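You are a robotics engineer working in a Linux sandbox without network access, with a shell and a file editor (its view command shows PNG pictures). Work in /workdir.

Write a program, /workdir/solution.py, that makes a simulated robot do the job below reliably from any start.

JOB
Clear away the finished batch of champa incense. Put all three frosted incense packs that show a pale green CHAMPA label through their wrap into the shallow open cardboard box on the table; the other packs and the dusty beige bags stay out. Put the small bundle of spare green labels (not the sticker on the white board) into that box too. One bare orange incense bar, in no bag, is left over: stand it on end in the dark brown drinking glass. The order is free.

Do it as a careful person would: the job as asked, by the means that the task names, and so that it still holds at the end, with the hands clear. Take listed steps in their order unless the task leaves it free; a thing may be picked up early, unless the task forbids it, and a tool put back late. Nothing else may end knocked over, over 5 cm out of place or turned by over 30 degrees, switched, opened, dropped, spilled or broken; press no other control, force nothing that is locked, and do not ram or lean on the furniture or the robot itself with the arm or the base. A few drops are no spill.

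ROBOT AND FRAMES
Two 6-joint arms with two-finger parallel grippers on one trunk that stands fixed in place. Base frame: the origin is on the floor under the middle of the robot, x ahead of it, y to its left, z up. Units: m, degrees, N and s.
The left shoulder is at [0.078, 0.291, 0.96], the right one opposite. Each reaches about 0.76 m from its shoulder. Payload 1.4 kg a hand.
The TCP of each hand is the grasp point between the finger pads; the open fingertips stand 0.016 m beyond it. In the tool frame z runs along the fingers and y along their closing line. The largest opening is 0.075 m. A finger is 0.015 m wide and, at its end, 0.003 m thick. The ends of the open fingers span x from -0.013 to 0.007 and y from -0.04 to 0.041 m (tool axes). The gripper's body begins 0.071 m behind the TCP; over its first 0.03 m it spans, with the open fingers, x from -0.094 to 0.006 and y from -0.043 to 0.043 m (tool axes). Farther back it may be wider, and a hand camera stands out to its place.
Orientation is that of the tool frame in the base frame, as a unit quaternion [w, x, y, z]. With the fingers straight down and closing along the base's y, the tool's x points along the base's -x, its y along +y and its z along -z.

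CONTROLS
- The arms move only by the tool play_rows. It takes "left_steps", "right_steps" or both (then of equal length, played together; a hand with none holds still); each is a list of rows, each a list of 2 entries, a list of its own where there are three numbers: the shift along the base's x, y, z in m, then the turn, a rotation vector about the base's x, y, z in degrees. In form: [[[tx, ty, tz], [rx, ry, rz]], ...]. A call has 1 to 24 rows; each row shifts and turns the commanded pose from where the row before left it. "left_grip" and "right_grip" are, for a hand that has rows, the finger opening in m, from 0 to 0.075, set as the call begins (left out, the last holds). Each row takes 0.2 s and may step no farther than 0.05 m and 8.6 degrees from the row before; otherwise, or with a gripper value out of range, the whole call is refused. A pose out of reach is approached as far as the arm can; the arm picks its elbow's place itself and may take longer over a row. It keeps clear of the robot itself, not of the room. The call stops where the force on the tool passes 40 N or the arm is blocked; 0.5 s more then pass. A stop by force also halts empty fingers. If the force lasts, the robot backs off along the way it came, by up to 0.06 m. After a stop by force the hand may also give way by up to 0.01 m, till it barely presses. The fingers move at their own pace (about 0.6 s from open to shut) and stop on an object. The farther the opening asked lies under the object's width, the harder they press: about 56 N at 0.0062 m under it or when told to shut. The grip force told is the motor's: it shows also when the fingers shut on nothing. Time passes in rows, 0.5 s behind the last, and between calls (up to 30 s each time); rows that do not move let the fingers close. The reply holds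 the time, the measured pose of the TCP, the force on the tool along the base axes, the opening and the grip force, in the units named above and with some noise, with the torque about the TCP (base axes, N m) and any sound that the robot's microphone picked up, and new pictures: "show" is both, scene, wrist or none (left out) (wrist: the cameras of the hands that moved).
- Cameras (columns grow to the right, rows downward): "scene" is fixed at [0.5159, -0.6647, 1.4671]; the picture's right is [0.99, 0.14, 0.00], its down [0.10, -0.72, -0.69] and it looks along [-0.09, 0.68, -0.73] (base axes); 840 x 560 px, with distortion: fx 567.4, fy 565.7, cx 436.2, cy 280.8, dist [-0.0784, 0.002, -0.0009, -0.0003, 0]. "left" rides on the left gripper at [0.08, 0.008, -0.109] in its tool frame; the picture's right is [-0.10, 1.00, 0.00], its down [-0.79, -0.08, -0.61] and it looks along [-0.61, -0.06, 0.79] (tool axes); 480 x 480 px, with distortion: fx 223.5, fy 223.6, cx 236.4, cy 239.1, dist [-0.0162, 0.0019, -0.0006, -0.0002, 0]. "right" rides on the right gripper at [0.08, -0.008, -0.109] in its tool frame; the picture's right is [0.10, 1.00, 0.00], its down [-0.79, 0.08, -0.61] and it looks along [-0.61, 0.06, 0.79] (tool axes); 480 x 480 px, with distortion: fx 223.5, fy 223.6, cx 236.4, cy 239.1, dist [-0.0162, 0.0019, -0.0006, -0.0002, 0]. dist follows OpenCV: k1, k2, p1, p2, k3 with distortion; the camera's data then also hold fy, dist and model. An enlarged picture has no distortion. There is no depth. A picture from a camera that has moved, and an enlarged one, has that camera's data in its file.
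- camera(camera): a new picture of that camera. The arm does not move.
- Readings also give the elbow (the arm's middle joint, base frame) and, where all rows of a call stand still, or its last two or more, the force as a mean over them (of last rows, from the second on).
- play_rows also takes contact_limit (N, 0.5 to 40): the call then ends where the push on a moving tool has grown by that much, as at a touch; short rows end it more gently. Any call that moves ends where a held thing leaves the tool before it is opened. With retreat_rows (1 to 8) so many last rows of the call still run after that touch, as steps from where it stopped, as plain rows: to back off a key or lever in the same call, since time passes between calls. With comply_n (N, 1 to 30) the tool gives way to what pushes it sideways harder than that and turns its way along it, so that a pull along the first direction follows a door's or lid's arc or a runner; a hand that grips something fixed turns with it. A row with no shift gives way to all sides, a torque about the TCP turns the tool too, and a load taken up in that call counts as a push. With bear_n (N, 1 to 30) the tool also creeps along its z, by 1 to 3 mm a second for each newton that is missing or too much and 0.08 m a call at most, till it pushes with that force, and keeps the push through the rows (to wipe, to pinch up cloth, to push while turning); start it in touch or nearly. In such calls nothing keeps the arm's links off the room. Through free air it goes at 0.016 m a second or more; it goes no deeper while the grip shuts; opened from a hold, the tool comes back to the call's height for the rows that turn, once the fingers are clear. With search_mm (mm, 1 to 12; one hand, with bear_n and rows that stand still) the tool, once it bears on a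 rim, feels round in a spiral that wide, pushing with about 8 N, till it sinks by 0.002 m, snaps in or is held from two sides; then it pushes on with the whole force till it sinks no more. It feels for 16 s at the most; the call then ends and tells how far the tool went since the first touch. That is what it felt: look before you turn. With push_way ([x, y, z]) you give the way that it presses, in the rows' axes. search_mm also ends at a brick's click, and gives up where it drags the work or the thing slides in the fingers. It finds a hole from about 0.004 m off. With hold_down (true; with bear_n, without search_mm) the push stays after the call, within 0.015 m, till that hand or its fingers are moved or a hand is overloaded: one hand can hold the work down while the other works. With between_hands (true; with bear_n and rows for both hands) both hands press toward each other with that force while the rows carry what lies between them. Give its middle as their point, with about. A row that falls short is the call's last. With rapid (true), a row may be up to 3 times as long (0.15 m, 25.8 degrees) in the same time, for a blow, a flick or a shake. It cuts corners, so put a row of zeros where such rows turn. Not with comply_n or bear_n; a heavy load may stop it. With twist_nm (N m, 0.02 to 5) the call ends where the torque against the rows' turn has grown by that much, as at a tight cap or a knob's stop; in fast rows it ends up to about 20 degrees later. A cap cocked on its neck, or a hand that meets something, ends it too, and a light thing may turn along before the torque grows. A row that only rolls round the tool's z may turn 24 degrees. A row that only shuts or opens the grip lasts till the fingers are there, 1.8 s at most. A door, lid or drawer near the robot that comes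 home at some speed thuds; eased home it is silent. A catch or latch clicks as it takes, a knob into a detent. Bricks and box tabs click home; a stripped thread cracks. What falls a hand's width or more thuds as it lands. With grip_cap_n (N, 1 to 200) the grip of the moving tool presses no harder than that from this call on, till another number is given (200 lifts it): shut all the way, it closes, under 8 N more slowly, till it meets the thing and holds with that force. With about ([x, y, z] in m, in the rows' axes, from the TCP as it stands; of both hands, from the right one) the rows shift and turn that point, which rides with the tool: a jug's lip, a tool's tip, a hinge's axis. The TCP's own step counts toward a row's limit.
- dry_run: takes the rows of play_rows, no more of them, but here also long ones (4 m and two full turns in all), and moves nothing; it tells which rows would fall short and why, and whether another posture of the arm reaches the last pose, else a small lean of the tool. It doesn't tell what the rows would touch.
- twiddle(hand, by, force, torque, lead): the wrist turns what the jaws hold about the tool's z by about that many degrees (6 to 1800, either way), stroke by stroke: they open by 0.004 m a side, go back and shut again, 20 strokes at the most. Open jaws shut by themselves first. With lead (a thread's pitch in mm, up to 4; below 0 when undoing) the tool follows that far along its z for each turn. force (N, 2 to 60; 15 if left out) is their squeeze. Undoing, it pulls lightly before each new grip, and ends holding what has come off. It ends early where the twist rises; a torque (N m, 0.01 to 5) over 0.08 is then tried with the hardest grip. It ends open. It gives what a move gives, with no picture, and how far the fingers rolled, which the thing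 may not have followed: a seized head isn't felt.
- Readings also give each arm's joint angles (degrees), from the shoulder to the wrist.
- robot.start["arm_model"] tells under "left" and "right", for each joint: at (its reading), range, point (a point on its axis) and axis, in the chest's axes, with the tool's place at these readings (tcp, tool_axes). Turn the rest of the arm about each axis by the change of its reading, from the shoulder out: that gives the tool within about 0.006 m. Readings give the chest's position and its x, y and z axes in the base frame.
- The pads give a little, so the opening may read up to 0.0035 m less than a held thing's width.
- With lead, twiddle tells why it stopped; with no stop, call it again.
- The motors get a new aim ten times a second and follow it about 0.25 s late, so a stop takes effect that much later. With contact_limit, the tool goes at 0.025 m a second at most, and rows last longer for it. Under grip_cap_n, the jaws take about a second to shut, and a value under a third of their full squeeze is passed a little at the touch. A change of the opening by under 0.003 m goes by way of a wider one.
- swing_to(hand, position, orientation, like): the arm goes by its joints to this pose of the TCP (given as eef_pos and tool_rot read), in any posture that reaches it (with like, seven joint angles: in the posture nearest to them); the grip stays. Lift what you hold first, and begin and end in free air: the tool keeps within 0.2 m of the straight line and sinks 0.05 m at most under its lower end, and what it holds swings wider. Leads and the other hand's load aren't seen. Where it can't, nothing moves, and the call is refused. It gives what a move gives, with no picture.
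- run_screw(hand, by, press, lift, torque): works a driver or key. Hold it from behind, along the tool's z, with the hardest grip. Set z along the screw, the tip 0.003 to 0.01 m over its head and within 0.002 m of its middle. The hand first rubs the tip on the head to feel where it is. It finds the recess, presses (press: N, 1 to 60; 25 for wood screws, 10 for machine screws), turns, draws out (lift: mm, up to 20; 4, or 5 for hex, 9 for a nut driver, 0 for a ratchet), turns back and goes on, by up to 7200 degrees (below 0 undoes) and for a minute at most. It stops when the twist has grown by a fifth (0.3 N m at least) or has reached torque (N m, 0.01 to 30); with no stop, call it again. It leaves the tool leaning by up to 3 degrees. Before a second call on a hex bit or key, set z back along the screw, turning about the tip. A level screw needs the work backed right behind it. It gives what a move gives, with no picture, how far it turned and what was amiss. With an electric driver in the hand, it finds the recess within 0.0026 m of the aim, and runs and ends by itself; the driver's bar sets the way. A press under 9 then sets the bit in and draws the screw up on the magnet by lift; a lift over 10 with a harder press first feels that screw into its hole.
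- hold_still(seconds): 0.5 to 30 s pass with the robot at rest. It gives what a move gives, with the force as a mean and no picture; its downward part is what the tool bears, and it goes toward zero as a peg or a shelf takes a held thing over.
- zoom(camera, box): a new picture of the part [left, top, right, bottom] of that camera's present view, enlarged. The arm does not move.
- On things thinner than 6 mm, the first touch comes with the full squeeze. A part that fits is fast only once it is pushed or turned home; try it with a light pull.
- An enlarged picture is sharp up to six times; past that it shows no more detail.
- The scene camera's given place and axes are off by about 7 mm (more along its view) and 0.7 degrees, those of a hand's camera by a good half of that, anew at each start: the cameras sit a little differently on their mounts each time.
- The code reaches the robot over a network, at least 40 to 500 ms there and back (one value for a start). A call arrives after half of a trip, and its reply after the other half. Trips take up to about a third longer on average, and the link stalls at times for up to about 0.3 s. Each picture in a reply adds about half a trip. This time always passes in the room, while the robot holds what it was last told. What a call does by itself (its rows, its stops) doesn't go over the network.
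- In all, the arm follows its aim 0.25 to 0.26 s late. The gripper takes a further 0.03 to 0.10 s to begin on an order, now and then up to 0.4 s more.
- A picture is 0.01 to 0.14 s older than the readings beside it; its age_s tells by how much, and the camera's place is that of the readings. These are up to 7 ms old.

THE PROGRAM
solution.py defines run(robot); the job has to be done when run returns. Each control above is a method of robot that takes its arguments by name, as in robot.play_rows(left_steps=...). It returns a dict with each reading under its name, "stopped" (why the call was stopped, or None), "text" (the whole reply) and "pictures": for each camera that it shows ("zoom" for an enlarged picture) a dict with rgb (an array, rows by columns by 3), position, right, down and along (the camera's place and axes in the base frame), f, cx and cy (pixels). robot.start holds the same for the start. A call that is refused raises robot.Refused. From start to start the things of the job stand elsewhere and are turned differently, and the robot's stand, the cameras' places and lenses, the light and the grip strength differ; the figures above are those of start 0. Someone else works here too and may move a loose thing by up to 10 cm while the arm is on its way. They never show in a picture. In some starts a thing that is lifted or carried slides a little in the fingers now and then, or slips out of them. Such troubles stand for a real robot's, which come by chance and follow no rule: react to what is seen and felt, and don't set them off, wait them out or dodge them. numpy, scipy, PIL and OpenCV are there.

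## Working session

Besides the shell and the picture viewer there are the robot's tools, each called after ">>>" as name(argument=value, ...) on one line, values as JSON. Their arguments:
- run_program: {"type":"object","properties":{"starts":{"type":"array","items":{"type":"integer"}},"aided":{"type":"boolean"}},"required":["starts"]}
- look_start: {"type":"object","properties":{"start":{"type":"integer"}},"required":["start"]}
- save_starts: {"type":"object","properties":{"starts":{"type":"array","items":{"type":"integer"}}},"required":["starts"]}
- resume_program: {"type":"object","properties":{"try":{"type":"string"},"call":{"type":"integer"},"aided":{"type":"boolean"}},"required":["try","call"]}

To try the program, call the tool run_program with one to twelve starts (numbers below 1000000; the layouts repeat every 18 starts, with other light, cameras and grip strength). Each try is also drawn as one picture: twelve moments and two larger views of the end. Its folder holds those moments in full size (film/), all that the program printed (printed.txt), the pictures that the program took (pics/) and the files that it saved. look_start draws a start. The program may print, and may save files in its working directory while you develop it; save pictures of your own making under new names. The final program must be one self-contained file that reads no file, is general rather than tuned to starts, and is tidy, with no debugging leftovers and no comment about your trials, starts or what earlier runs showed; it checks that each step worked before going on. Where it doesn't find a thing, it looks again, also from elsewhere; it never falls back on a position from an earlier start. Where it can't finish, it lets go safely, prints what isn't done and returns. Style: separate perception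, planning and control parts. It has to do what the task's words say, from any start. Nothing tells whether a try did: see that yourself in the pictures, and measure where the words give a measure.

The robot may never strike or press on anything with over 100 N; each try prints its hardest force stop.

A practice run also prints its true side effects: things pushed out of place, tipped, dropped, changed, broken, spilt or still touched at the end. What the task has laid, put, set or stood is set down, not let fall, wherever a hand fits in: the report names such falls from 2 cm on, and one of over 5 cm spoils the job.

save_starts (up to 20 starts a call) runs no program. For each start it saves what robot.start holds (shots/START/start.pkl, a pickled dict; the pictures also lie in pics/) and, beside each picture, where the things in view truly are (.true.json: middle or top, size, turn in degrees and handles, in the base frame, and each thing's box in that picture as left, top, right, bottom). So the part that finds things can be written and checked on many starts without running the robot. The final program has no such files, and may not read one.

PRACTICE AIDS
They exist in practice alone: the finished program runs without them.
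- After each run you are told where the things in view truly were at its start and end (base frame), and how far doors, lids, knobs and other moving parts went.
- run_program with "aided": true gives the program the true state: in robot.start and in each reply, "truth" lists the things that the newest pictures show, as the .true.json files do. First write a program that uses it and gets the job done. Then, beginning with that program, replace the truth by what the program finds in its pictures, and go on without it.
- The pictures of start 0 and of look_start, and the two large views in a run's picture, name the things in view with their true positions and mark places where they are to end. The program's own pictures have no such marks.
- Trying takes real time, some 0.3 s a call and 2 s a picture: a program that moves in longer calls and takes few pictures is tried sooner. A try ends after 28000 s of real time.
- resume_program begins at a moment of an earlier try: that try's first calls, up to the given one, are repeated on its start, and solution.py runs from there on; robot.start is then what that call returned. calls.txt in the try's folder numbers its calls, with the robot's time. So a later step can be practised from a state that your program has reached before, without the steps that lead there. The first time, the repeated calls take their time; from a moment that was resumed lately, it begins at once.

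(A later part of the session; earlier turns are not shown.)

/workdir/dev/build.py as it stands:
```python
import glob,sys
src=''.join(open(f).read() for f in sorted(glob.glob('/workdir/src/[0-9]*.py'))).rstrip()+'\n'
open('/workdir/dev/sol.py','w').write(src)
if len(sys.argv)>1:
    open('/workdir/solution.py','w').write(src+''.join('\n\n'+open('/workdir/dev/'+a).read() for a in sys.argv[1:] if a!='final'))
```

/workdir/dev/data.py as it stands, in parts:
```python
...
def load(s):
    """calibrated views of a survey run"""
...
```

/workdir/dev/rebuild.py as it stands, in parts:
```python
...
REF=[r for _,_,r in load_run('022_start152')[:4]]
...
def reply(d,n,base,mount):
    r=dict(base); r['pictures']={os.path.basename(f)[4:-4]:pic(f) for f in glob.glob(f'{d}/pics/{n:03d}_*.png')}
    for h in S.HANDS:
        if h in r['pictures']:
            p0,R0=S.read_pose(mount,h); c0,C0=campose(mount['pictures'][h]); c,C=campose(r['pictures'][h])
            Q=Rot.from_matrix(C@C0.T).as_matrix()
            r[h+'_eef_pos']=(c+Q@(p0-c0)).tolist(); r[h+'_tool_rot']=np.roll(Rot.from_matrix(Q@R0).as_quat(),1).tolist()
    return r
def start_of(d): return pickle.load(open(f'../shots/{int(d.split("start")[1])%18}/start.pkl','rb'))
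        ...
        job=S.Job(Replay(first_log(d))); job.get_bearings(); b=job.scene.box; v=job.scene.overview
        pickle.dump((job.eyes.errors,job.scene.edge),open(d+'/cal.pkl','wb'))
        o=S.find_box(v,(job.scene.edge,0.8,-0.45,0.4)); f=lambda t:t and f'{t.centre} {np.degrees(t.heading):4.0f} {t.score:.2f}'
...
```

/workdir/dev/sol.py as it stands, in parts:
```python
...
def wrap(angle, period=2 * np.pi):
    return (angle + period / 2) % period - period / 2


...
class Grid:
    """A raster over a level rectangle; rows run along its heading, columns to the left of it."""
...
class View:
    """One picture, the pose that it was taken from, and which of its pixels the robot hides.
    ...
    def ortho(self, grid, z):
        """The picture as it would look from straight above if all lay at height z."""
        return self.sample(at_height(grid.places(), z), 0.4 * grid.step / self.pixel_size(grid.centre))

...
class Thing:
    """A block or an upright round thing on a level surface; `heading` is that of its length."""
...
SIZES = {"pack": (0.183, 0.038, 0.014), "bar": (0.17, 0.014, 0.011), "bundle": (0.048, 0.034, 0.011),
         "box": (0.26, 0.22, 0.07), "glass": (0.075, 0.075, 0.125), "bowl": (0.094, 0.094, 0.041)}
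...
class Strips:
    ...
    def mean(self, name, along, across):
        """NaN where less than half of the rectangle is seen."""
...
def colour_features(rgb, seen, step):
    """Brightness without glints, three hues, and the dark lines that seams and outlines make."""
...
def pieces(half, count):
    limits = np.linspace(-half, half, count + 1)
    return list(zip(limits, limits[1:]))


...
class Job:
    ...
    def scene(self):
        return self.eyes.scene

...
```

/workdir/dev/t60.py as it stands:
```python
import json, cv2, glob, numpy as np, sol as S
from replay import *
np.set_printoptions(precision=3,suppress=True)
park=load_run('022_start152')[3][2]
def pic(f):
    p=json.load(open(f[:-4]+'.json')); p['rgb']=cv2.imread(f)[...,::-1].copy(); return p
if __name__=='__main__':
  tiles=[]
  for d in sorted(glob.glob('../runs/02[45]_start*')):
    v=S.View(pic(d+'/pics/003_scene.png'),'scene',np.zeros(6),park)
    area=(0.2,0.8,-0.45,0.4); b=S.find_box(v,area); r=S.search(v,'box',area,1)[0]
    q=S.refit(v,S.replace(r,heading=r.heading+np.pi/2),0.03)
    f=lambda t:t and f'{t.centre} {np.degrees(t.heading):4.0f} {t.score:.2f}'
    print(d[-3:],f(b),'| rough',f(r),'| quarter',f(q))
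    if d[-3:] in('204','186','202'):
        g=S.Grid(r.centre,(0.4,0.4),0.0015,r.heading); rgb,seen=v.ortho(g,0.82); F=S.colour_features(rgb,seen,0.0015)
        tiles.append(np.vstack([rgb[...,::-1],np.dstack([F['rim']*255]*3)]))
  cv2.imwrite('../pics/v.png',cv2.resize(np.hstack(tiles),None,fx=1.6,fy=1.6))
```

```bash
cd /workdir; cat src/20_views.py; cat dev/replay.py; ls shots | wc -l; ls runs | tail -30; cat runs/025_start204/printed.txt; cat runs/025_start223/printed.txt
```

```text
# ======================================================================================
# Perception: pictures, their resampling onto level planes, and the cameras' true places
# ======================================================================================

class Grid:
    """A raster over a level rectangle; rows run along its heading, columns to the left of it."""

    def __init__(self, centre, size, step, heading=0.0):
        self.step, self.heading = step, heading
        self.shape = tuple(int(round(s / step)) | 1 for s in size)
        self.centre = np.array(centre[:2], float)
        self.axes = np.array([unit(heading), unit(heading + np.pi / 2)])
        self.middle = (np.array(self.shape) - 1) / 2

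    @classmethod
    def over(cls, area, step):
        x0, x1, y0, y1 = area
        return cls(((x0 + x1) / 2, (y0 + y1) / 2), (x1 - x0, y1 - y0), step)

    def place(self, cells):
        return self.centre + (np.asarray(cells) - self.middle) * self.step @ self.axes

    def cell(self, places):
        return (np.asarray(places)[..., :2] - self.centre) @ self.axes.T / self.step + self.middle

    def places(self):
        return self.place(np.moveaxis(np.indices(self.shape), 0, -1))


class View:
    """One picture, the pose that it was taken from, and which of its pixels the robot hides.

    `error` tells how far the camera truly lies from where it is read.  For the scene camera it is
    a rotation vector and a shift; for a hand's camera it is an offset of each joint of its arm.
    """

    def __init__(self, picture, camera, error, reply):
        self.camera, self.error = camera, error
        self.focal = np.array([picture["f"], picture.get("fy", picture["f"])], float)
        self.middle = np.array([picture["cx"], picture["cy"]], float)
        self.distortion = list(picture.get("dist", [0, 0, 0, 0, 0]))
        self.read_origin = np.array(picture["position"], float)
        self.read_axes = np.array([picture["right"], picture["down"], picture["along"]], float).T
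        if camera in HANDS:
            self.tool = read_pose(reply, camera)
            self.joints = arm_joints(camera, *self.tool)
        rgb = np.asarray(picture["rgb"], np.uint8)
        self.pixels = np.dstack([rgb, np.full(rgb.shape[:2], 255, np.uint8)])
        self._hide_robot(reply)

    def pose(self, error=None):
        """The camera's true origin and axes."""
        error = self.error if error is None else error
        if self.camera not in HANDS:
            return self.read_origin + error[3:], turn(error[:3]) @ self.read_axes
        position, axes = arm_pose(self.camera, self.joints + error)
        rotation = axes @ self.tool[1].T
        return position + rotation @ (self.read_origin - self.tool[0]), rotation @ self.read_axes

    def project(self, points, error=None):
        origin, axes = self.pose(error)
        local = (np.asarray(points) - origin) @ axes
        depth = np.maximum(local[..., 2], 1e-4)
        x, y = local[..., 0] / depth, local[..., 1] / depth
        k1, k2, p1, p2, _ = self.distortion
        r2 = np.minimum(x * x + y * y, 3.0)
        gain = 1 + k1 * r2 + k2 * r2 * r2
        x, y = (x * gain + 2 * p1 * np.clip(x * y, -3, 3) + p2 * (r2 + 2 * np.minimum(x * x, 3)),
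                y * gain + 2 * p2 * np.clip(x * y, -3, 3) + p1 * (r2 + 2 * np.minimum(y * y, 3)))
        return np.clip(np.stack([x, y], -1) * self.focal + self.middle, -9999, 9999)

    def sample(self, points, blur=0.0):
        """Colours at an array of points (two leading axes), and whether each is truly seen."""
        pixels = cv2.GaussianBlur(self.pixels, (0, 0), blur) if blur > 0.4 else self.pixels
        taken = cv2.remap(pixels, self.project(points).astype(np.float32), None, cv2.INTER_LINEAR)
        return taken[..., :3].astype(np.float32), taken[..., 3] > 240

    def shows(self, points):
        """Whether points are in the picture and not hidden."""
        pixels = np.moveaxis(self.project(points)[..., ::-1], -1, 0)
        return ndimage.map_coordinates(self.pixels[..., 3], pixels, order=0) > 0

    def ortho(self, grid, z):
        """The picture as it would look from straight above if all lay at height z."""
        return self.sample(at_height(grid.places(), z), 0.4 * grid.step / self.pixel_size(grid.centre))

    def painted(self, values):
        """The same view with a grey picture of values from 0 to 1 in place of its own."""
        other = copy.copy(self)
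        other.pixels = np.dstack([np.clip(255 * values, 0, 255).astype(np.uint8)] * 3 + [self.pixels[..., 3]])
        return other

    def pixel_size(self, place):
        origin, axes = self.pose()
        return max((at_height(place, TABLE_Z) - origin) @ axes[:, 2], 0.15) / self.focal[0]

    def hide(self, points, margin=2, error=None):
        """Mark the outline of these points as hidden."""
        self.pixels[self.covered(points, margin, error), 3] = 0

    def covered(self, points, margin, error=None):
        """The pixels within the outline of these points."""
        mask = np.zeros(self.pixels.shape[:2], np.uint8)
        hull = cv2.convexHull(self.project(np.reshape(points, (-1, 3)), error).astype(np.int32))
        cv2.fillConvexPoly(mask, hull, 1)
        return cv2.polylines(mask, [hull], True, 1, 2 * margin) > 0

    def _hide_robot(self, reply):
        origin, axes = self.pose()
        circle = unit(np.arange(12) * np.pi / 6)
        for hand in HANDS:
            if hand == self.camera:
                position, tool = self.tool
                for side in (-1, 1):
                    rings = position + finger_rings(reply[hand + "_grip_width"], side) @ tool.T
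                    for k in range(len(rings) - 1):
                        self.hide(rings[k:k + 2], int(0.045 * self.focal[0]), np.zeros(6))
                plate = np.array(list(itertools.product((-0.094, 0.01), (-0.06, 0.06), (-0.07, -0.1))))
                self.hide(position + plate @ tool.T, 8, np.zeros(6))
                continue
            for *centre, radius in arm_spheres(reply, hand):
                ray = centre - origin
                if ray @ axes[:, 2] > 1.2 * radius:
                    across = np.linalg.svd(ray[None])[2][1:]
                    self.hide(centre + 1.05 * radius * circle @ across)


def blur_seen(values, seen, sigma):
    """A Gaussian mean over the seen cells alone."""
    weight = cv2.GaussianBlur(seen.astype(np.float32), (0, 0), sigma) + 1e-4
    if values.ndim == 3:
        seen, weight = seen[..., None], weight[..., None]
    return cv2.GaussianBlur((values * seen).astype(np.float32), (0, 0), sigma) / weight


def log_colour(rgb):
    return np.log(np.asarray(rgb, np.float32) + 6)


def texture(view, grid, z, bare):
    """Fine pattern of brightness and of red against green; if `bare`, of the dark table alone."""
    rgb, seen = view.ortho(grid, z)
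    logs = log_colour(rgb)
    planes = np.dstack([logs.mean(2), 3 * (logs[..., 0] - logs[..., 1])])
    if bare and seen.any():
        light = planes[..., 0]
        steep = np.hypot(*np.gradient(light)) / grid.step > 60
        things = (light > np.percentile(light[seen], 25) + 0.7) | steep
        seen &= ~ndimage.binary_dilation(things & seen, iterations=2)
    fine = blur_seen(planes, seen, 0.002 / grid.step) - blur_seen(planes, seen, 0.010 / grid.step)
    contrast = np.sqrt(blur_seen(fine * fine, seen, 0.008 / grid.step) + 0.03 ** 2)
    return (fine / contrast * seen[..., None]).astype(np.float32), seen


class Registration:
    """Finds the cameras' true poses by matching hand pictures of the table with scene pictures."""

    THINGS_Z = TABLE_Z + 0.009
    SCENE_SPREAD = np.array([0.6 * DEG] * 3 + [0.007] * 3)
    ARM_SPREAD = np.array([1.2, 2.5, 2.5, 3.5, 2.0, 3.5]) * DEG
    POSTURE_SPREAD = np.array([0.3, 0.35, 0.4, 0.8, 0.6, 0.5]) * DEG
    TOOL_SPREAD = 0.009
    # From coarse to fine: the raster's step, a patch's size, how far it is sought, a match's doubt.
    LEVELS = ((0.004, 0.09, 0.1, 0.008), (0.003, 0.07, 0.03, 0.004),
              (0.002, 0.05, 0.012, 0.002), (0.002, 0.05, 0.008, 0.0012))

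    def __init__(self):
        self.errors = {camera: np.zeros(6) for camera in CAMERAS}
        self.matches = {}                    # hand view -> (scene view, both views' rays, which are bare)

    def calibrate(self, scene, views):
        """Find the errors of all three cameras from a scene picture and hand pictures."""
        for *level, slack in self.LEVELS:
            for view in views:
                self._match_all(scene, view, *level)
            self._solve_all(scene, views, slack)

    def locate(self, scene, view):
        """Find the error of one hand picture against the scene camera; a sure one improves its arm's."""
        usual, spread = self.errors[view.camera], 3 * self.POSTURE_SPREAD
        for *level, slack in self.LEVELS[1:2] + self.LEVELS[1:]:
            self._match_all(scene, view, *level)

            def residuals(scaled):
                return np.r_[scaled, self._strain(view, scene.error, usual + scaled * spread, slack)]

            view.error = usual + spread * least_squares(residuals, (view.error - usual) / spread, max_nfev=30).x
        support = self._support(view)
        if support < 10:
            view.error = usual
        elif support >= 25:
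            self.errors[view.camera] = (usual + view.error) / 2
        return support

    def _match_all(self, scene, view, step, patch, reach):
        kinds = (False, True) if reach < 0.02 else (False,)
        found = [self._match(scene, view, step, patch, reach, bare) for bare in kinds]
        self.matches[view] = (scene, *(np.concatenate(part) for part in zip(*found)))

    def _match(self, scene, view, step, patch, reach, bare):
        grid, z = Grid(view.tool[0], (0.9, 1.0), step), TABLE_Z if bare else self.THINGS_Z
        (fixed, fixed_seen), (moving, moving_seen) = (texture(v, grid, z, bare) for v in (scene, view))
        half, search = int(patch / step / 2), int(reach / step)
        origin = view.pose()[0]
        found = []
        for i, j in itertools.product(*(range(half + search, n - half - search, half) for n in grid.shape)):
            box = np.s_[i - half:i + half + 1, j - half:j + half + 1]
            oblique = np.linalg.norm(grid.place((i, j)) - origin[:2]) / (origin[2] - TABLE_Z)
            if oblique > 1.9 or min(moving_seen[box].mean(), fixed_seen[box].mean()) < 0.55:
                continue
            around = fixed[i - half - search:i + half + search + 1, j - half - search:j + half + search + 1]
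            scores = cv2.matchTemplate(around, moving[box], cv2.TM_CCOEFF_NORMED)
            peak = np.unravel_index(scores.argmax(), scores.shape)
            if scores[peak] > 0.4 and all(0 < p < 2 * search for p in peak):
                found.append((i, j, *(refine_peak(scores, peak) - search)))
        found = np.array(found).reshape(-1, 4)
        if search * step > 0.05 and len(found):
            found = found[self._consensus(found, 0.012 / step)]
        places = grid.place(found[:, :2] + found[:, 2:]), grid.place(found[:, :2])
        rays = [(at_height(p, z) - v.pose()[0]) @ v.pose()[1] for p, v in zip(places, (scene, view))]
        return (*rays, np.full(len(found), bare))

    @staticmethod
    def _consensus(found, tolerance):
        """The matches that agree with the best-supported smooth field of shifts."""
        random = np.random.default_rng(0)
        basis = np.c_[found[:, :2] - found[:, :2].mean(0), np.ones(len(found))]
        best = np.zeros(len(found), bool)
        for _ in range(600):
            some = random.integers(len(found), size=3)
            model = np.linalg.lstsq(basis[some], found[some, 2:], rcond=None)[0]
            agree = np.linalg.norm(basis @ model - found[:, 2:], axis=1) < tolerance
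            if np.abs(model[:2]).max() < 0.3 and agree.sum() > best.sum():
                best = agree
        return best

    def _misses(self, view, scene_error, hand_error, slack):
        """How far the matched rays miss each other, allowing for the unknown height of things."""
        scene, *rays, bare = self.matches[view]
        z, doubt = np.where(bare, TABLE_Z, self.THINGS_Z)[:, None], np.where(bare, 0.0, 0.02)
        hits, leans = [], []
        for camera, error, ray in zip((scene, view), (scene_error, hand_error), rays):
            origin, axes = camera.pose(error)
            ray = ray @ axes.T
            leans.append(ray[:, :2] / np.minimum(ray[:, 2:], -1e-3))
            hits.append(origin[:2] + leans[-1] * (z - origin[2]))
        miss, parallax = hits[0] - hits[1], leans[0] - leans[1]
        length = np.linalg.norm(parallax, axis=1) + 1e-6
        along = parallax / length[:, None]
        return np.c_[(miss * along).sum(1) / np.hypot(slack, doubt * length),
                     (miss[:, 0] * along[:, 1] - miss[:, 1] * along[:, 0]) / slack]

    def _strain(self, view, scene_error, hand_error, slack):
        """The misses, with the large ones of false matches toned down."""
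        miss = self._misses(view, scene_error, hand_error, slack)
        size = np.linalg.norm(miss, axis=1, keepdims=True) + 1e-9
        return (0.5 * miss / size * np.sqrt(4 * np.log1p(size ** 2 / 4))).ravel()

    def _solve_all(self, scene, views, slack):
        spread = np.array([self.SCENE_SPREAD] + [self.ARM_SPREAD] * 2 + [self.POSTURE_SPREAD] * len(views))
        arms = [CAMERAS.index(view.camera) for view in views]

        def residuals(scaled):
            errors = scaled.reshape(-1, 6) * spread
            parts = [scaled]
            for view, error in zip(views, errors[arms] + errors[3:]):
                parts.append((arm_pose(view.camera, view.joints + error)[0] - view.tool[0]) / self.TOOL_SPREAD)
                parts.append(self._strain(view, errors[0], error, slack))
            return np.concatenate(parts)

        start = np.array([self.errors[c] for c in CAMERAS] + [v.error - self.errors[v.camera] for v in views])
        errors = least_squares(residuals, (start / spread).ravel(), max_nfev=30).x.reshape(-1, 6) * spread
        self.errors.update(zip(CAMERAS, errors))
        for view, error in zip([scene, *views], [errors[0], *(errors[arms] + errors[3:])]):
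            view.error = error

    def _support(self, view):
        """How many of a hand picture's matches fit the solution."""
        misses = self._misses(view, self.errors["scene"], view.error, 0.0015)
        return int((np.linalg.norm(misses, axis=1) < 1.5).sum())


def refine_peak(scores, peak):
    """The place of a maximum between the cells, from a parabola along each axis."""
    place = np.array(peak, float)
    for axis, step in enumerate(np.eye(scores.ndim, dtype=int)):
        if 0 < peak[axis] < scores.shape[axis] - 1:
            before, here, after = (scores[tuple(peak + k * step)] for k in (-1, 0, 1))
            place[axis] += (before - after) / (2 * min(before - 2 * here + after, -1e-9))
    return place


import pickle, cv2, numpy as np, os, json
def load_run(d):
    d = d if os.path.isdir(d) else '/workdir/runs/' + d
    f = open(d + '/log.pkl', 'rb'); out = []
    while True:
        try: out.append(pickle.load(f))
        except EOFError: break
    import glob
    files = {}
    for fn in sorted(glob.glob(d + '/pics/*.png')): files.setdefault(os.path.basename(fn)[4:-4], []).append(fn)
    for n, (name, k, rep) in enumerate(out):
        for c, p in rep.get('pictures', {}).items():
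            if files.get(c): p['file'] = files[c].pop(0); p['rgb'] = cv2.imread(p['file'])[..., ::-1].copy()
    return out
class Done(BaseException): pass
class Replay:
    class Refused(Exception): pass
    def __init__(s, log, stop=None): s.log = log; s.start = log[0][2]; s.n = 0; s.stop = stop
    def play_rows(s, **k):
        s.n += 1
        while s.n < len(s.log) and s.log[s.n][0] != 'play_rows': s.n += 1
        if s.n >= len(s.log) or (s.stop and s.n > s.stop): raise Done()
        return s.log[s.n][2]
    def zoom(s, camera, box):
        best, n = (0.5, None), s.n + 1
        while n < len(s.log) and s.log[n][0] == 'zoom':
            b = s.log[n][1]['box']
            i = max(0, min(b[2], box[2]) - max(b[0], box[0])) * max(0, min(b[3], box[3]) - max(b[1], box[1]))
            i /= (box[2] - box[0]) * (box[3] - box[1])
            if i > best[0] and s.log[n][1]['camera'] == camera: best = (i, s.log[n][2])
            n += 1
        return best[1] or {'pictures': {'zoom': s.log[s.n][2]['pictures'][camera]}}
18
023_start171
023_start172
023_start173
023_start174
023_start175
023_start176
023_start177
023_start178
023_start179
023_start180
023_start181
023_start182
024_start183
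024_start184
024_start186
024_start188
024_start203
024_start205
025_start198
025_start199
025_start200
025_start201
025_start202
025_start204
025_start206
025_start207
025_start208
025_start209
025_start221
025_start223
Another try is needed: it has slipped from the fingers.
```

```bash
cd /workdir/dev; python build.py; cmp sol.py final_d.py; time python t60.py
```

```text
183 [ 0.399 -0.204]   -1 0.75 | rough [ 0.399 -0.205]    0 0.57 | quarter [ 0.381 -0.185]   89 0.41
184 [ 0.355 -0.157]   86 0.74 | rough [ 0.357 -0.158]   86 0.59 | quarter [ 0.379 -0.142]   -4 0.44
186 [ 0.378 -0.192]    4 0.83 | rough [ 0.378 -0.19 ]    4 0.72 | quarter [ 0.361 -0.214]  -86 0.47
188 [ 0.432 -0.152]  -19 0.68 | rough [ 0.433 -0.152]  -20 0.52 | quarter [ 0.422 -0.127]   71 0.43
203 [ 0.461 -0.172]  -80 0.78 | rough [ 0.46  -0.173]  -80 0.66 | quarter [ 0.483 -0.186]   10 0.45
205 None | rough [ 0.4   -0.214]  -70 0.41 | quarter None
198 [ 0.403 -0.238]   71 0.59 | rough [ 0.404 -0.237]   70 0.63 | quarter [ 0.389 -0.214]  -20 0.45
199 [ 0.368 -0.166]    8 0.87 | rough [ 0.368 -0.165]    8 0.77 | quarter [ 0.346 -0.148]  -82 0.47
200 [ 0.37  -0.161]   75 0.55 | rough [ 0.373 -0.161]   76 0.42 | quarter [ 0.388 -0.184]  -15 0.42
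201 [ 0.407 -0.218]    0 0.71 | rough [ 0.406 -0.218]    0 0.56 | quarter [ 0.388 -0.198]  -90 0.44
202 [ 0.359 -0.146]   86 0.72 | rough [ 0.359 -0.145]   84 0.49 | quarter [ 0.377 -0.166]   -5 0.45
204 [ 0.367 -0.18 ]    4 0.68 | rough [ 0.367 -0.178]    4 0.49 | quarter [ 0.348 -0.159]  -86 0.44
206 None | rough [ 0.423 -0.155]  -18 0.36 | quarter None
207 [ 0.45 -0.28]    1 0.74 | rough [ 0.449 -0.28 ]    0 0.61 | quarter [ 0.432 -0.261]  -90 0.42
208 None | rough [ 0.347 -0.093]   12 0.36 | quarter None
209 [ 0.356 -0.163]  -10 0.61 | rough [ 0.355 -0.163]  -10 0.46 | quarter [ 0.342 -0.14 ]   80 0.42
221 [ 0.466 -0.166]  -81 0.77 | rough [ 0.466 -0.167]  -82 0.56 | quarter [ 0.449 -0.191]    9 0.43
223 [ 0.387 -0.265]  -70 0.80 | rough [ 0.386 -0.265]  -70 0.60 | quarter [ 0.398 -0.241]   20 0.42[ WARN:0@25.726] global loadsave.cpp:1063 imwrite_ Unsupported depth image for selected encoder is fallbacked to CV_8U.

real	0m25.890s
user	0m23.231s
sys	0m2.727s
```

View /workdir/pics/v.png

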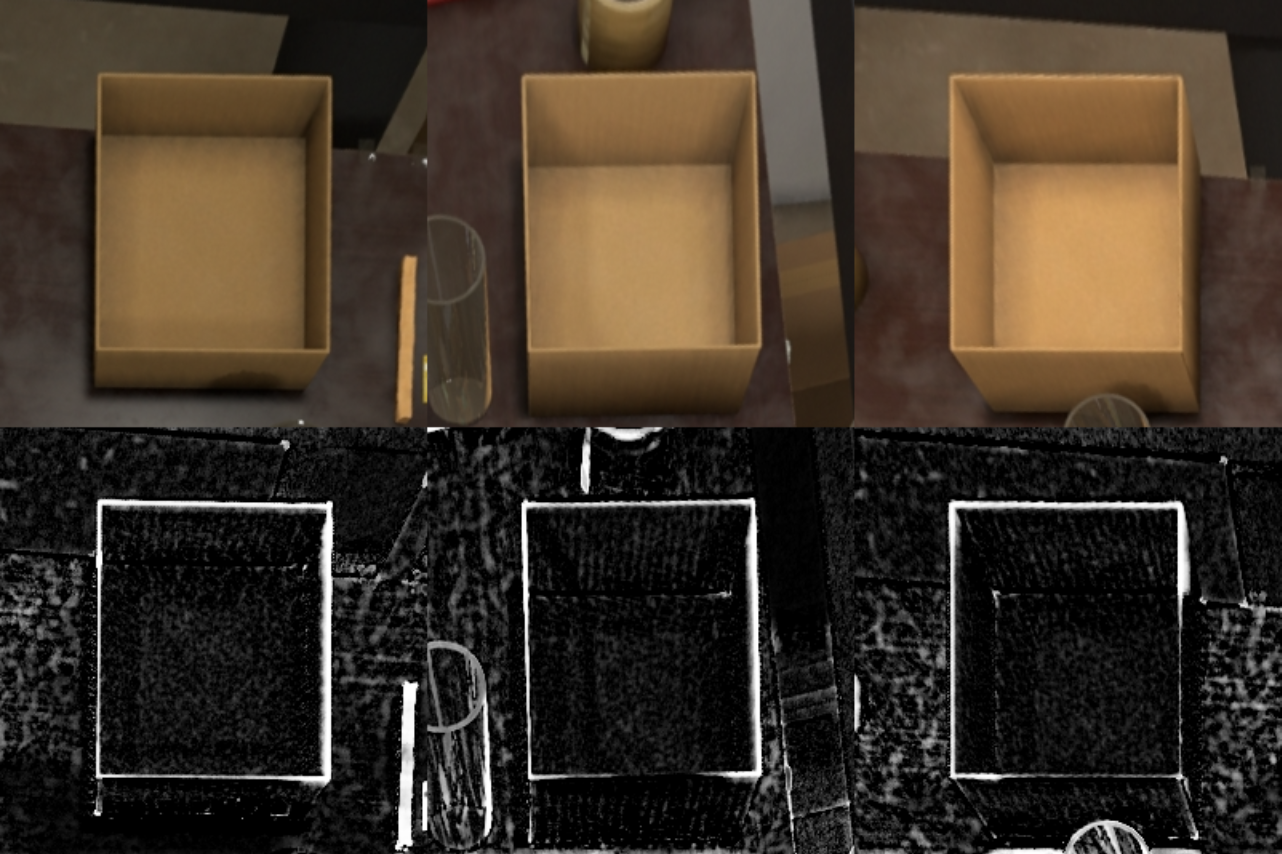

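```bash
cd /workdir; ls runs/024_start183 runs/025_start198; head -20 runs/025_start204/calls.txt; python - <<'E'
import json,glob
for s in range(18):
    t=json.load(open(glob.glob(f'shots/{s}/pics/*scene.true.json')[0]))
    if s==0: print(type(t), t if isinstance(t,dict) and len(str(t))<3000 else str(t)[:3000])
    items=t if isinstance(t,list) else t.get('things',t)
    for x in items:
        if 'box' in x.get('name',''): print(s,{k:v for k,v in x.items() if k!='box'})
E
```

```text
runs/024_start183:
cal.pkl
calls.txt
film
film.png
pics
printed.txt
solution.py

runs/025_start198:
cal.pkl
calls.txt
film
film.png
pics
printed.txt
solution.py
1 1.9 s play_rows
2 4.4 s play_rows
3 8.3 s play_rows
4 20.1 s zoom
5 20.8 s zoom
6 21.4 s zoom
7 22.4 s zoom
8 37.8 s play_rows
9 40.3 s play_rows
10 41.9 s play_rows
11 43.2 s play_rows
12 46.1 s play_rows
13 47.3 s play_rows
14 48.8 s play_rows
15 53.0 s play_rows
16 55.2 s play_rows
17 59.1 s play_rows
18 60.7 s play_rows
19 61.9 s play_rows
20 63.3 s play_rows
<class 'dict'> {'time_s': 0.0, 'things': [{'name': 'incense bar', 'centre': [0.47, 0.02, 0.755], 'size': [0.014, 0.17, 0.011], 'yaw': -90.0, 'tilt': 0, 'foot_top_z': [0.75, 0.761], 'box': [411, 275, 508, 294]}, {'name': 'tumbler', 'top': [0.627, -0.043, 0.754], 'size': [0.045, 0.045], 'yaw': -157.0}, {'name': 'incense pack', 'centre': [0.362, 0.083, 0.757], 'size': [0.036, 0.179, 0.013], 'yaw': 84.0, 'tilt': 0, 'foot_top_z': [0.75, 0.763], 'box': [355, 238, 454, 271]}, {'name': 'order box', 'top': [0.414, -0.216, 0.754], 'size': [0.206, 0.246], 'yaw': -19.0}, {'name': 'incense pack', 'centre': [0.486, 0.152, 0.758], 'size': [0.034, 0.186, 0.016], 'yaw': -97.0, 'tilt': 0, 'foot_top_z': [0.75, 0.766], 'box': [424, 220, 525, 252]}, {'name': 'bundle of champa labels', 'centre':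 [0.686, 0.141, 0.755], 'size': [0.034, 0.048, 0.011], 'yaw': 19.0, 'tilt': 0, 'foot_top_z': [0.75, 0.761], 'box': [567, 239, 594, 262]}, {'name': 'incense pack', 'centre': [0.472, 0.192, 0.757], 'size': [0.042, 0.184, 0.013], 'yaw': -97.0, 'tilt': 0, 'foot_top_z': [0.75, 0.763], 'box': [420, 205, 518, 234]}, {'name': 'open order box', 'centre': [0.414, -0.216, 0.785], 'size': [0.22, 0.26, 0.07], 'yaw': -19.0, 'tilt': 0, 'foot_top_z': [0.75, 0.82], 'box': [282, 285, 511, 505]}, {'name': 'incense pack', 'centre': [0.465, 0.263, 0.757], 'size': [0.036, 0.184, 0.013], 'yaw': -107.0, 'tilt': 0, 'foot_top_z': [0.75, 0.763], 'box': [423, 181, 514, 218]}, {'name': 'incense pack', 'centre': [0.469, 0.302, 0.763], 'size': [0.029, 0.202, 0.025], 'yaw': -106.0, 'tilt': 0, 'foot_top_z': [0.75, 0.775], 'box': [426, 166, 521, 206]}, {'name': 'incense pack', 'centre': [0.465, 0.342, 0.761], 'size': [0.042, 0.182, 0.016], 'yaw': -106.0, 'tilt': 4, 'foot_top_z': [0.75, 0.772], 'box': [429, 158, 516, 188]}, {'name': 'label slip', 'centre': [0.529, 0.065, 0.751], 'corners': [[0.554, 0.057, 0.751], [0.552, 0.078, 0.751], [0.505, 0.074, 0.751], [0.506, 0.053, 0.751]], 'top_z': 0.751, 'box': [481, 267, 508, 277]}, {'name': 'sealed bundle of cellophane bags', 'centre': [0.454, 0.421, 0.752], 'corners': [[0.597, 0.387, 0.753], [0.344, 0.518, 0.753], [0.311, 0.456, 0.753], [0.564, 0.325, 0.752]], 'top_z': 0.753, 'box': [411, 131, 533, 187]}, {'name': 'new cellophane bag', 'centre': [0.449, 0.427, 0.755], 'corners': [[0.578, 0.403, 0.755], [0.343, 0.513, 0.755], [0.315, 0.454, 0.755], [0.55, 0.344, 0.755]], 'top_z': 0.756, 'box': [414, 132, 524, 178]}, {'name': 'dark brown glass tumbler', 'centre': [0.627, -0.043, 0.813], 'size': [0.076, 0.074, 0.125], 'yaw': -157.0, 'tilt': 0, 'foot_top_z': [0.75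, 0.875], 'box': [529, 254, 587, 338]}, {'name': 'small steel bowl', 'centre': [0.66, 0.238, 0.77], 'size': [0.095, 0.093, 0.041], 'yaw': -90.0, 'tilt': 0, 'foot_top_z': [0.75, 0.791], 'box': [543, 187, 593, 227]}]}
0 {'name': 'order box', 'top': [0.414, -0.216, 0.754], 'size': [0.206, 0.246], 'yaw': -19.0}
0 {'name': 'open order box', 'centre': [0.414, -0.216, 0.785], 'size': [0.22, 0.26, 0.07], 'yaw': -19.0, 'tilt': 0, 'foot_top_z': [0.75, 0.82]}
1 {'name': 'order box', 'top': [0.38, -0.164, 0.754], 'size': [0.206, 0.246], 'yaw': 97.0}
1 {'name': 'open order box', 'centre': [0.38, -0.164, 0.785], 'size': [0.22, 0.26, 0.07], 'yaw': 97.0, 'tilt': 0, 'foot_top_z': [0.75, 0.82]}
2 {'name': 'order box', 'top': [0.357, -0.158, 0.754], 'size': [0.206, 0.246], 'yaw': 166.0}
2 {'name': 'open order box', 'centre': [0.357, -0.158, 0.785], 'size': [0.22, 0.26, 0.07], 'yaw': 166.0, 'tilt': 0, 'foot_top_z': [0.75, 0.82]}
3 {'name': 'order box', 'top': [0.402, -0.206, 0.754], 'size': [0.206, 0.246], 'yaw': 89.0}
3 {'name': 'open order box', 'centre': [0.402, -0.206, 0.785], 'size': [0.22, 0.26, 0.07], 'yaw': 89.0, 'tilt': 0, 'foot_top_z': [0.75, 0.82]}
4 {'name': 'order box', 'top': [0.356, -0.154, 0.754], 'size': [0.206, 0.246], 'yaw': 175.0}
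4 {'name': 'open order box', 'centre': [0.356, -0.154, 0.785], 'size': [0.22, 0.26, 0.07], 'yaw': 175.0, 'tilt': 0, 'foot_top_z': [0.75, 0.82]}
5 {'name': 'order box', 'top': [0.47, -0.169, 0.754], 'size': [0.206, 0.246], 'yaw': 9.0}
5 {'name': 'open order box', 'centre': [0.47, -0.169, 0.785], 'size': [0.22, 0.26, 0.07], 'yaw': 9.0, 'tilt': 0, 'foot_top_z': [0.75, 0.82]}
6 {'name': 'order box', 'top': [0.378, -0.183, 0.754], 'size': [0.206, 0.246], 'yaw': 94.0}
6 {'name': 'open order box', 'centre': [0.378, -0.183, 0.785], 'size': [0.22, 0.26, 0.07], 'yaw': 94.0, 'tilt': 0, 'foot_top_z': [0.75, 0.82]}
7 {'name': 'order box', 'top': [0.392, -0.246, 0.754], 'size': [0.206, 0.246], 'yaw': 19.0}
7 {'name': 'open order box', 'centre': [0.392, -0.246, 0.785], 'size': [0.22, 0.26, 0.07], 'yaw': 19.0, 'tilt': 0, 'foot_top_z': [0.75, 0.82]}
8 {'name': 'order box', 'top': [0.421, -0.167, 0.754], 'size': [0.206, 0.246], 'yaw': -109.0}
8 {'name': 'open order box', 'centre': [0.421, -0.167, 0.785], 'size': [0.22, 0.26, 0.07], 'yaw': -109.0, 'tilt': 0, 'foot_top_z': [0.75, 0.82]}
9 {'name': 'order box', 'top': [0.457, -0.269, 0.754], 'size': [0.206, 0.246], 'yaw': -89.0}
9 {'name': 'open order box', 'centre': [0.457, -0.269, 0.785], 'size': [0.22, 0.26, 0.07], 'yaw': -89.0, 'tilt': 0, 'foot_top_z': [0.75, 0.82]}
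10 {'name': 'order box', 'top': [0.33, -0.123, 0.754], 'size': [0.206, 0.246], 'yaw': -79.0}
10 {'name': 'open order box', 'centre': [0.33, -0.123, 0.785], 'size': [0.22, 0.26, 0.07], 'yaw': -79.0, 'tilt': 0, 'foot_top_z': [0.75, 0.82]}
11 {'name': 'order box', 'top': [0.356, -0.165, 0.754], 'size': [0.206, 0.246], 'yaw': -100.0}
11 {'name': 'open order box', 'centre': [0.356, -0.165, 0.785], 'size': [0.22, 0.26, 0.07], 'yaw': -100.0, 'tilt': 0, 'foot_top_z': [0.75, 0.82]}
12 {'name': 'order box', 'top': [0.443, -0.171, 0.754], 'size': [0.206, 0.246], 'yaw': -88.0}
12 {'name': 'open order box', 'centre': [0.443, -0.171, 0.785], 'size': [0.22, 0.26, 0.07], 'yaw': -88.0, 'tilt': 0, 'foot_top_z': [0.75, 0.82]}
13 {'name': 'order box', 'top': [0.413, -0.128, 0.754], 'size': [0.206, 0.246], 'yaw': 4.0}
13 {'name': 'open order box', 'centre': [0.413, -0.128, 0.785], 'size': [0.22, 0.26, 0.07], 'yaw': 4.0, 'tilt': 0, 'foot_top_z': [0.75, 0.82]}
14 {'name': 'order box', 'top': [0.44, -0.144, 0.754], 'size': [0.206, 0.246], 'yaw': 180.0}
14 {'name': 'open order box', 'centre': [0.44, -0.144, 0.785], 'size': [0.22, 0.26, 0.07], 'yaw': 180.0, 'tilt': 0, 'foot_top_z': [0.75, 0.82]}
15 {'name': 'order box', 'top': [0.406, -0.238, 0.754], 'size': [0.206, 0.246], 'yaw': -11.0}
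15 {'name': 'open order box', 'centre': [0.406, -0.238, 0.785], 'size': [0.22, 0.26, 0.07], 'yaw': -11.0, 'tilt': 0, 'foot_top_z': [0.75, 0.82]}
16 {'name': 'order box', 'top': [0.445, -0.099, 0.754], 'size': [0.206, 0.246], 'yaw': 11.0}
16 {'name': 'open order box', 'centre': [0.445, -0.099, 0.785], 'size': [0.22, 0.26, 0.07], 'yaw': 11.0, 'tilt': 0, 'foot_top_z': [0.75, 0.82]}
17 {'name': 'order box', 'top': [0.395, -0.252, 0.754], 'size': [0.206, 0.246], 'yaw': -99.0}
17 {'name': 'open order box', 'centre': [0.395, -0.252, 0.785], 'size': [0.22, 0.26, 0.07], 'yaw': -99.0, 'tilt': 0, 'foot_top_z': [0.75, 0.82]}
```

```bash
cd /workdir/dev; grep -n "def arm_spheres" -A16 sol.py; cat > boxset.py <<'E'
# all pictures of final-build runs as views, with the true box
import glob, os, json, pickle, numpy as np, sol as S
from rebuild import *
def truth(d):
    t=json.load(open(glob.glob(f'../shots/{int(d.split("start")[1])%18}/pics/*scene.true.json')[0]))
    b=[x for x in t['things'] if x['name']=='open order box'][0]
    return S.Thing('box',np.array(b['centre'][:2]),S.wrap(np.radians(b['yaw']+90),np.pi),S.SIZES['box'])
def views(d,which='scene'):
    st=start_of(d); errors,edge=pickle.load(open(d+'/cal.pkl','rb'))
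    for f in sorted(glob.glob(d+'/pics/*.png')):
        n=int(os.path.basename(f)[:3]); c=os.path.basename(f)[4:-4]
        if (c=='scene')!=(which=='scene') or c=='zoom': continue
        r=reply(d,n,st if n==0 else REF[min(n,3)],st)
        yield n,c,len(r['pictures'])>1,S.View(r['pictures'][c],c,errors[c],r),edge
def f(t): return 'None' if t is None else f'{(t.centre*1000).round()} {np.degrees(t.heading):4.0f} {t.score:.2f}'
E
cat > t61.py <<'E'
from boxset import *
import cv2
# per-side offsets of the rim line in the calibrated park picture
for d in sorted(glob.glob('../runs/02[45]_start*')):
    T=truth(d)
    for n,c,arm,v,edge in views(d):
        if n==3: break
    g=S.Grid(T.centre,(0.34,0.3),0.001,T.heading); rgb,seen=v.ortho(g,0.82); R=S.colour_features(rgb,seen,0.001)['rim']*seen
    out=[]
    for A,half,other in ((R,128,108),(R.T,108,128)):
        m,k=A.shape[0]//2,A.shape[1]//2; offs=[]
        for s in (-1,1):
            o=[]
            for lo,hi in S.pieces(other-8,3):
                p=A[m+s*half-22:m+s*half+23,k+int(lo):k+int(hi)].mean(1); p=np.convolve(p,[.25,.5,.25],'same'); o.append((p.argmax()-22,p.max()))
            offs.append(np.array(o))
        out.append(f"size {(offs[1][:,0]-offs[0][:,0]).astype(int)} mid {((offs[1][:,0]+offs[0][:,0])/2).round().astype(int)} val {offs[0][:,1].mean():.2f} {offs[1][:,1].mean():.2f}")
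    print(d[-3:],' | '.join(out),'dz',(v.error[3:]*1000).round())
E
python t61.py
```

```text
145:def arm_spheres(reply, hand):
146-    """Spheres (x, y, z, radius) that enclose an arm and its hand as they now stand."""
147-    position, axes = read_pose(reply, hand)
148-    shoulder = SHOULDER * [1, SIDE[hand], 1]
149-    elbow = np.array(reply[hand + "_elbow"])
150-    reach = reply[hand + "_grip_width"] / 2
151-    in_tool = [(-0.044, 0, -0.24, 0.07), (-0.044, 0, -0.166, 0.1), (-0.044, 0, -0.1, 0.078),
152-               (0.03, 0, -0.122, 0.026), (0.06, 0, -0.122, 0.026), (*HAND_CAMERA, 0.032)]
153-    for side in (-1, 1):
154-        in_tool += [(-0.002, side * (reach + 0.003), 0.004, 0.016),
155-                    (-0.013, side * (reach + 0.006), -0.02, 0.026),
156-                    (-0.016, side * (reach + 0.011), -0.052, 0.032),
157-                    (-0.066, side * (reach + 0.011), -0.062, 0.036)]
158-    spheres = np.array(in_tool)
159-    spheres[:, :3] = position + spheres[:, :3] @ axes.T
160-    links = np.vstack([between(shoulder, elbow, 6), between(elbow, spheres[0, :3], 7)])
161-    return np.vstack([spheres, np.c_[links, np.full(len(links), 0.075)]])
183 size [-3 -3 -3] mid [2 2 2] val 0.96 0.69 | size [-2 -3 -3] mid [1 0 0] val 0.91 0.67 dz [-5. -1. -8.]
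184 size [-2 -3 -3] mid [1 2 2] val 0.88 0.96 | size [-3 -3 -4] mid [4 4 4] val 0.52 0.98 dz [-7.  5.  0.]
186 size [-4 -4 -3] mid [5 5 6] val 0.98 0.77 | size [-2 -2 -2] mid [1 1 1] val 0.91 1.00 dz [-2.  3. -9.]
188 size [1 2 2] mid [-4 -3 -2] val 0.97 0.63 | size [1 1 0] mid [-4 -4 -6] val 0.88 0.44 dz [ -6. -18.   1.]
203 size [-2 -3 -3] mid [-4 -6 -6] val 1.00 0.98 | size [-3 -3 -3] mid [-2 -2  0] val 0.98 0.67 dz [1. 2. 3.]
205 size [-2 -2 -1] mid [1 2 2] val 0.65 0.90 | size [-2 -3 -2] mid [-3 -4 -4] val 0.97 0.60 dz [ -5. -10.   2.]
198 size [-1 -1 -1] mid [-10 -10  -8] val 0.71 0.99 | size [-2 -1 -1] mid [13 12 12] val 0.88 0.77 dz [-16.   6.  -1.]
199 size [-3 -3 -3] mid [8 6 6] val 0.97 0.74 | size [-2 -3 -3] mid [6 8 8] val 0.99 1.00 dz [ 3. 14.  0.]
200 size [-6 -5 -5] mid [3 4 4] val 0.92 0.61 | size [-4 -5 -5] mid [-6 -6 -6] val 0.60 0.98 dz [-5. -1.  1.]
201 size [-3 -3 -3] mid [0 0 0] val 0.96 0.73 | size [-1 -2 -2] mid [2 3 4] val 0.86 0.41 dz [-12.   6.  -6.]
202 size [-3 -5 -3] mid [6 6 6] val 0.86 0.43 | size [-3 -3 -2] mid [-2 -2 -1] val 0.92 1.00 dz [-1. -8. -9.]
204 size [-7 -8 -7] mid [8 8 8] val 0.94 0.49 | size [-6 -6 -6] mid [2 2 2] val 0.92 0.66 dz [ 6. -6. -3.]
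206 size [-3 -4 -4] mid [-10  -9  -8] val 0.88 0.95 | size [-5 -6 -5] mid [2 1 0] val 0.81 0.38 dz [2. 3. 4.]
207 size [-2 -3 -3] mid [-1 -2 -2] val 0.99 0.77 | size [-2 -2 -2] mid [0 0 0] val 0.89 0.58 dz [-8.  6.  6.]
208 size [-2 -2 -3] mid [-2 -3 -4] val 0.92 0.58 | size [-1 -2 -2] mid [-2 -2 -2] val 0.88 0.42 dz [-4. -9. -2.]
209 size [-2 -3 -3] mid [-2 -2 -2] val 0.93 0.48 | size [-1 -2 -5] mid [2 2 0] val 0.84 0.42 dz [-3. -1. -5.]
221 size [-2 -2 -2] mid [ 0 -1 -2] val 0.88 0.77 | size [-2 -2 -2] mid [-10  -9  -7] val 0.87 0.94 dz [2. 1. 1.]
223 size [-2 -1 -1] mid [2 2 2] val 0.87 0.94 | size [-2 -2 -2] mid [2 2 3] val 0.96 0.67 dz [-2.  9. -5.]
```

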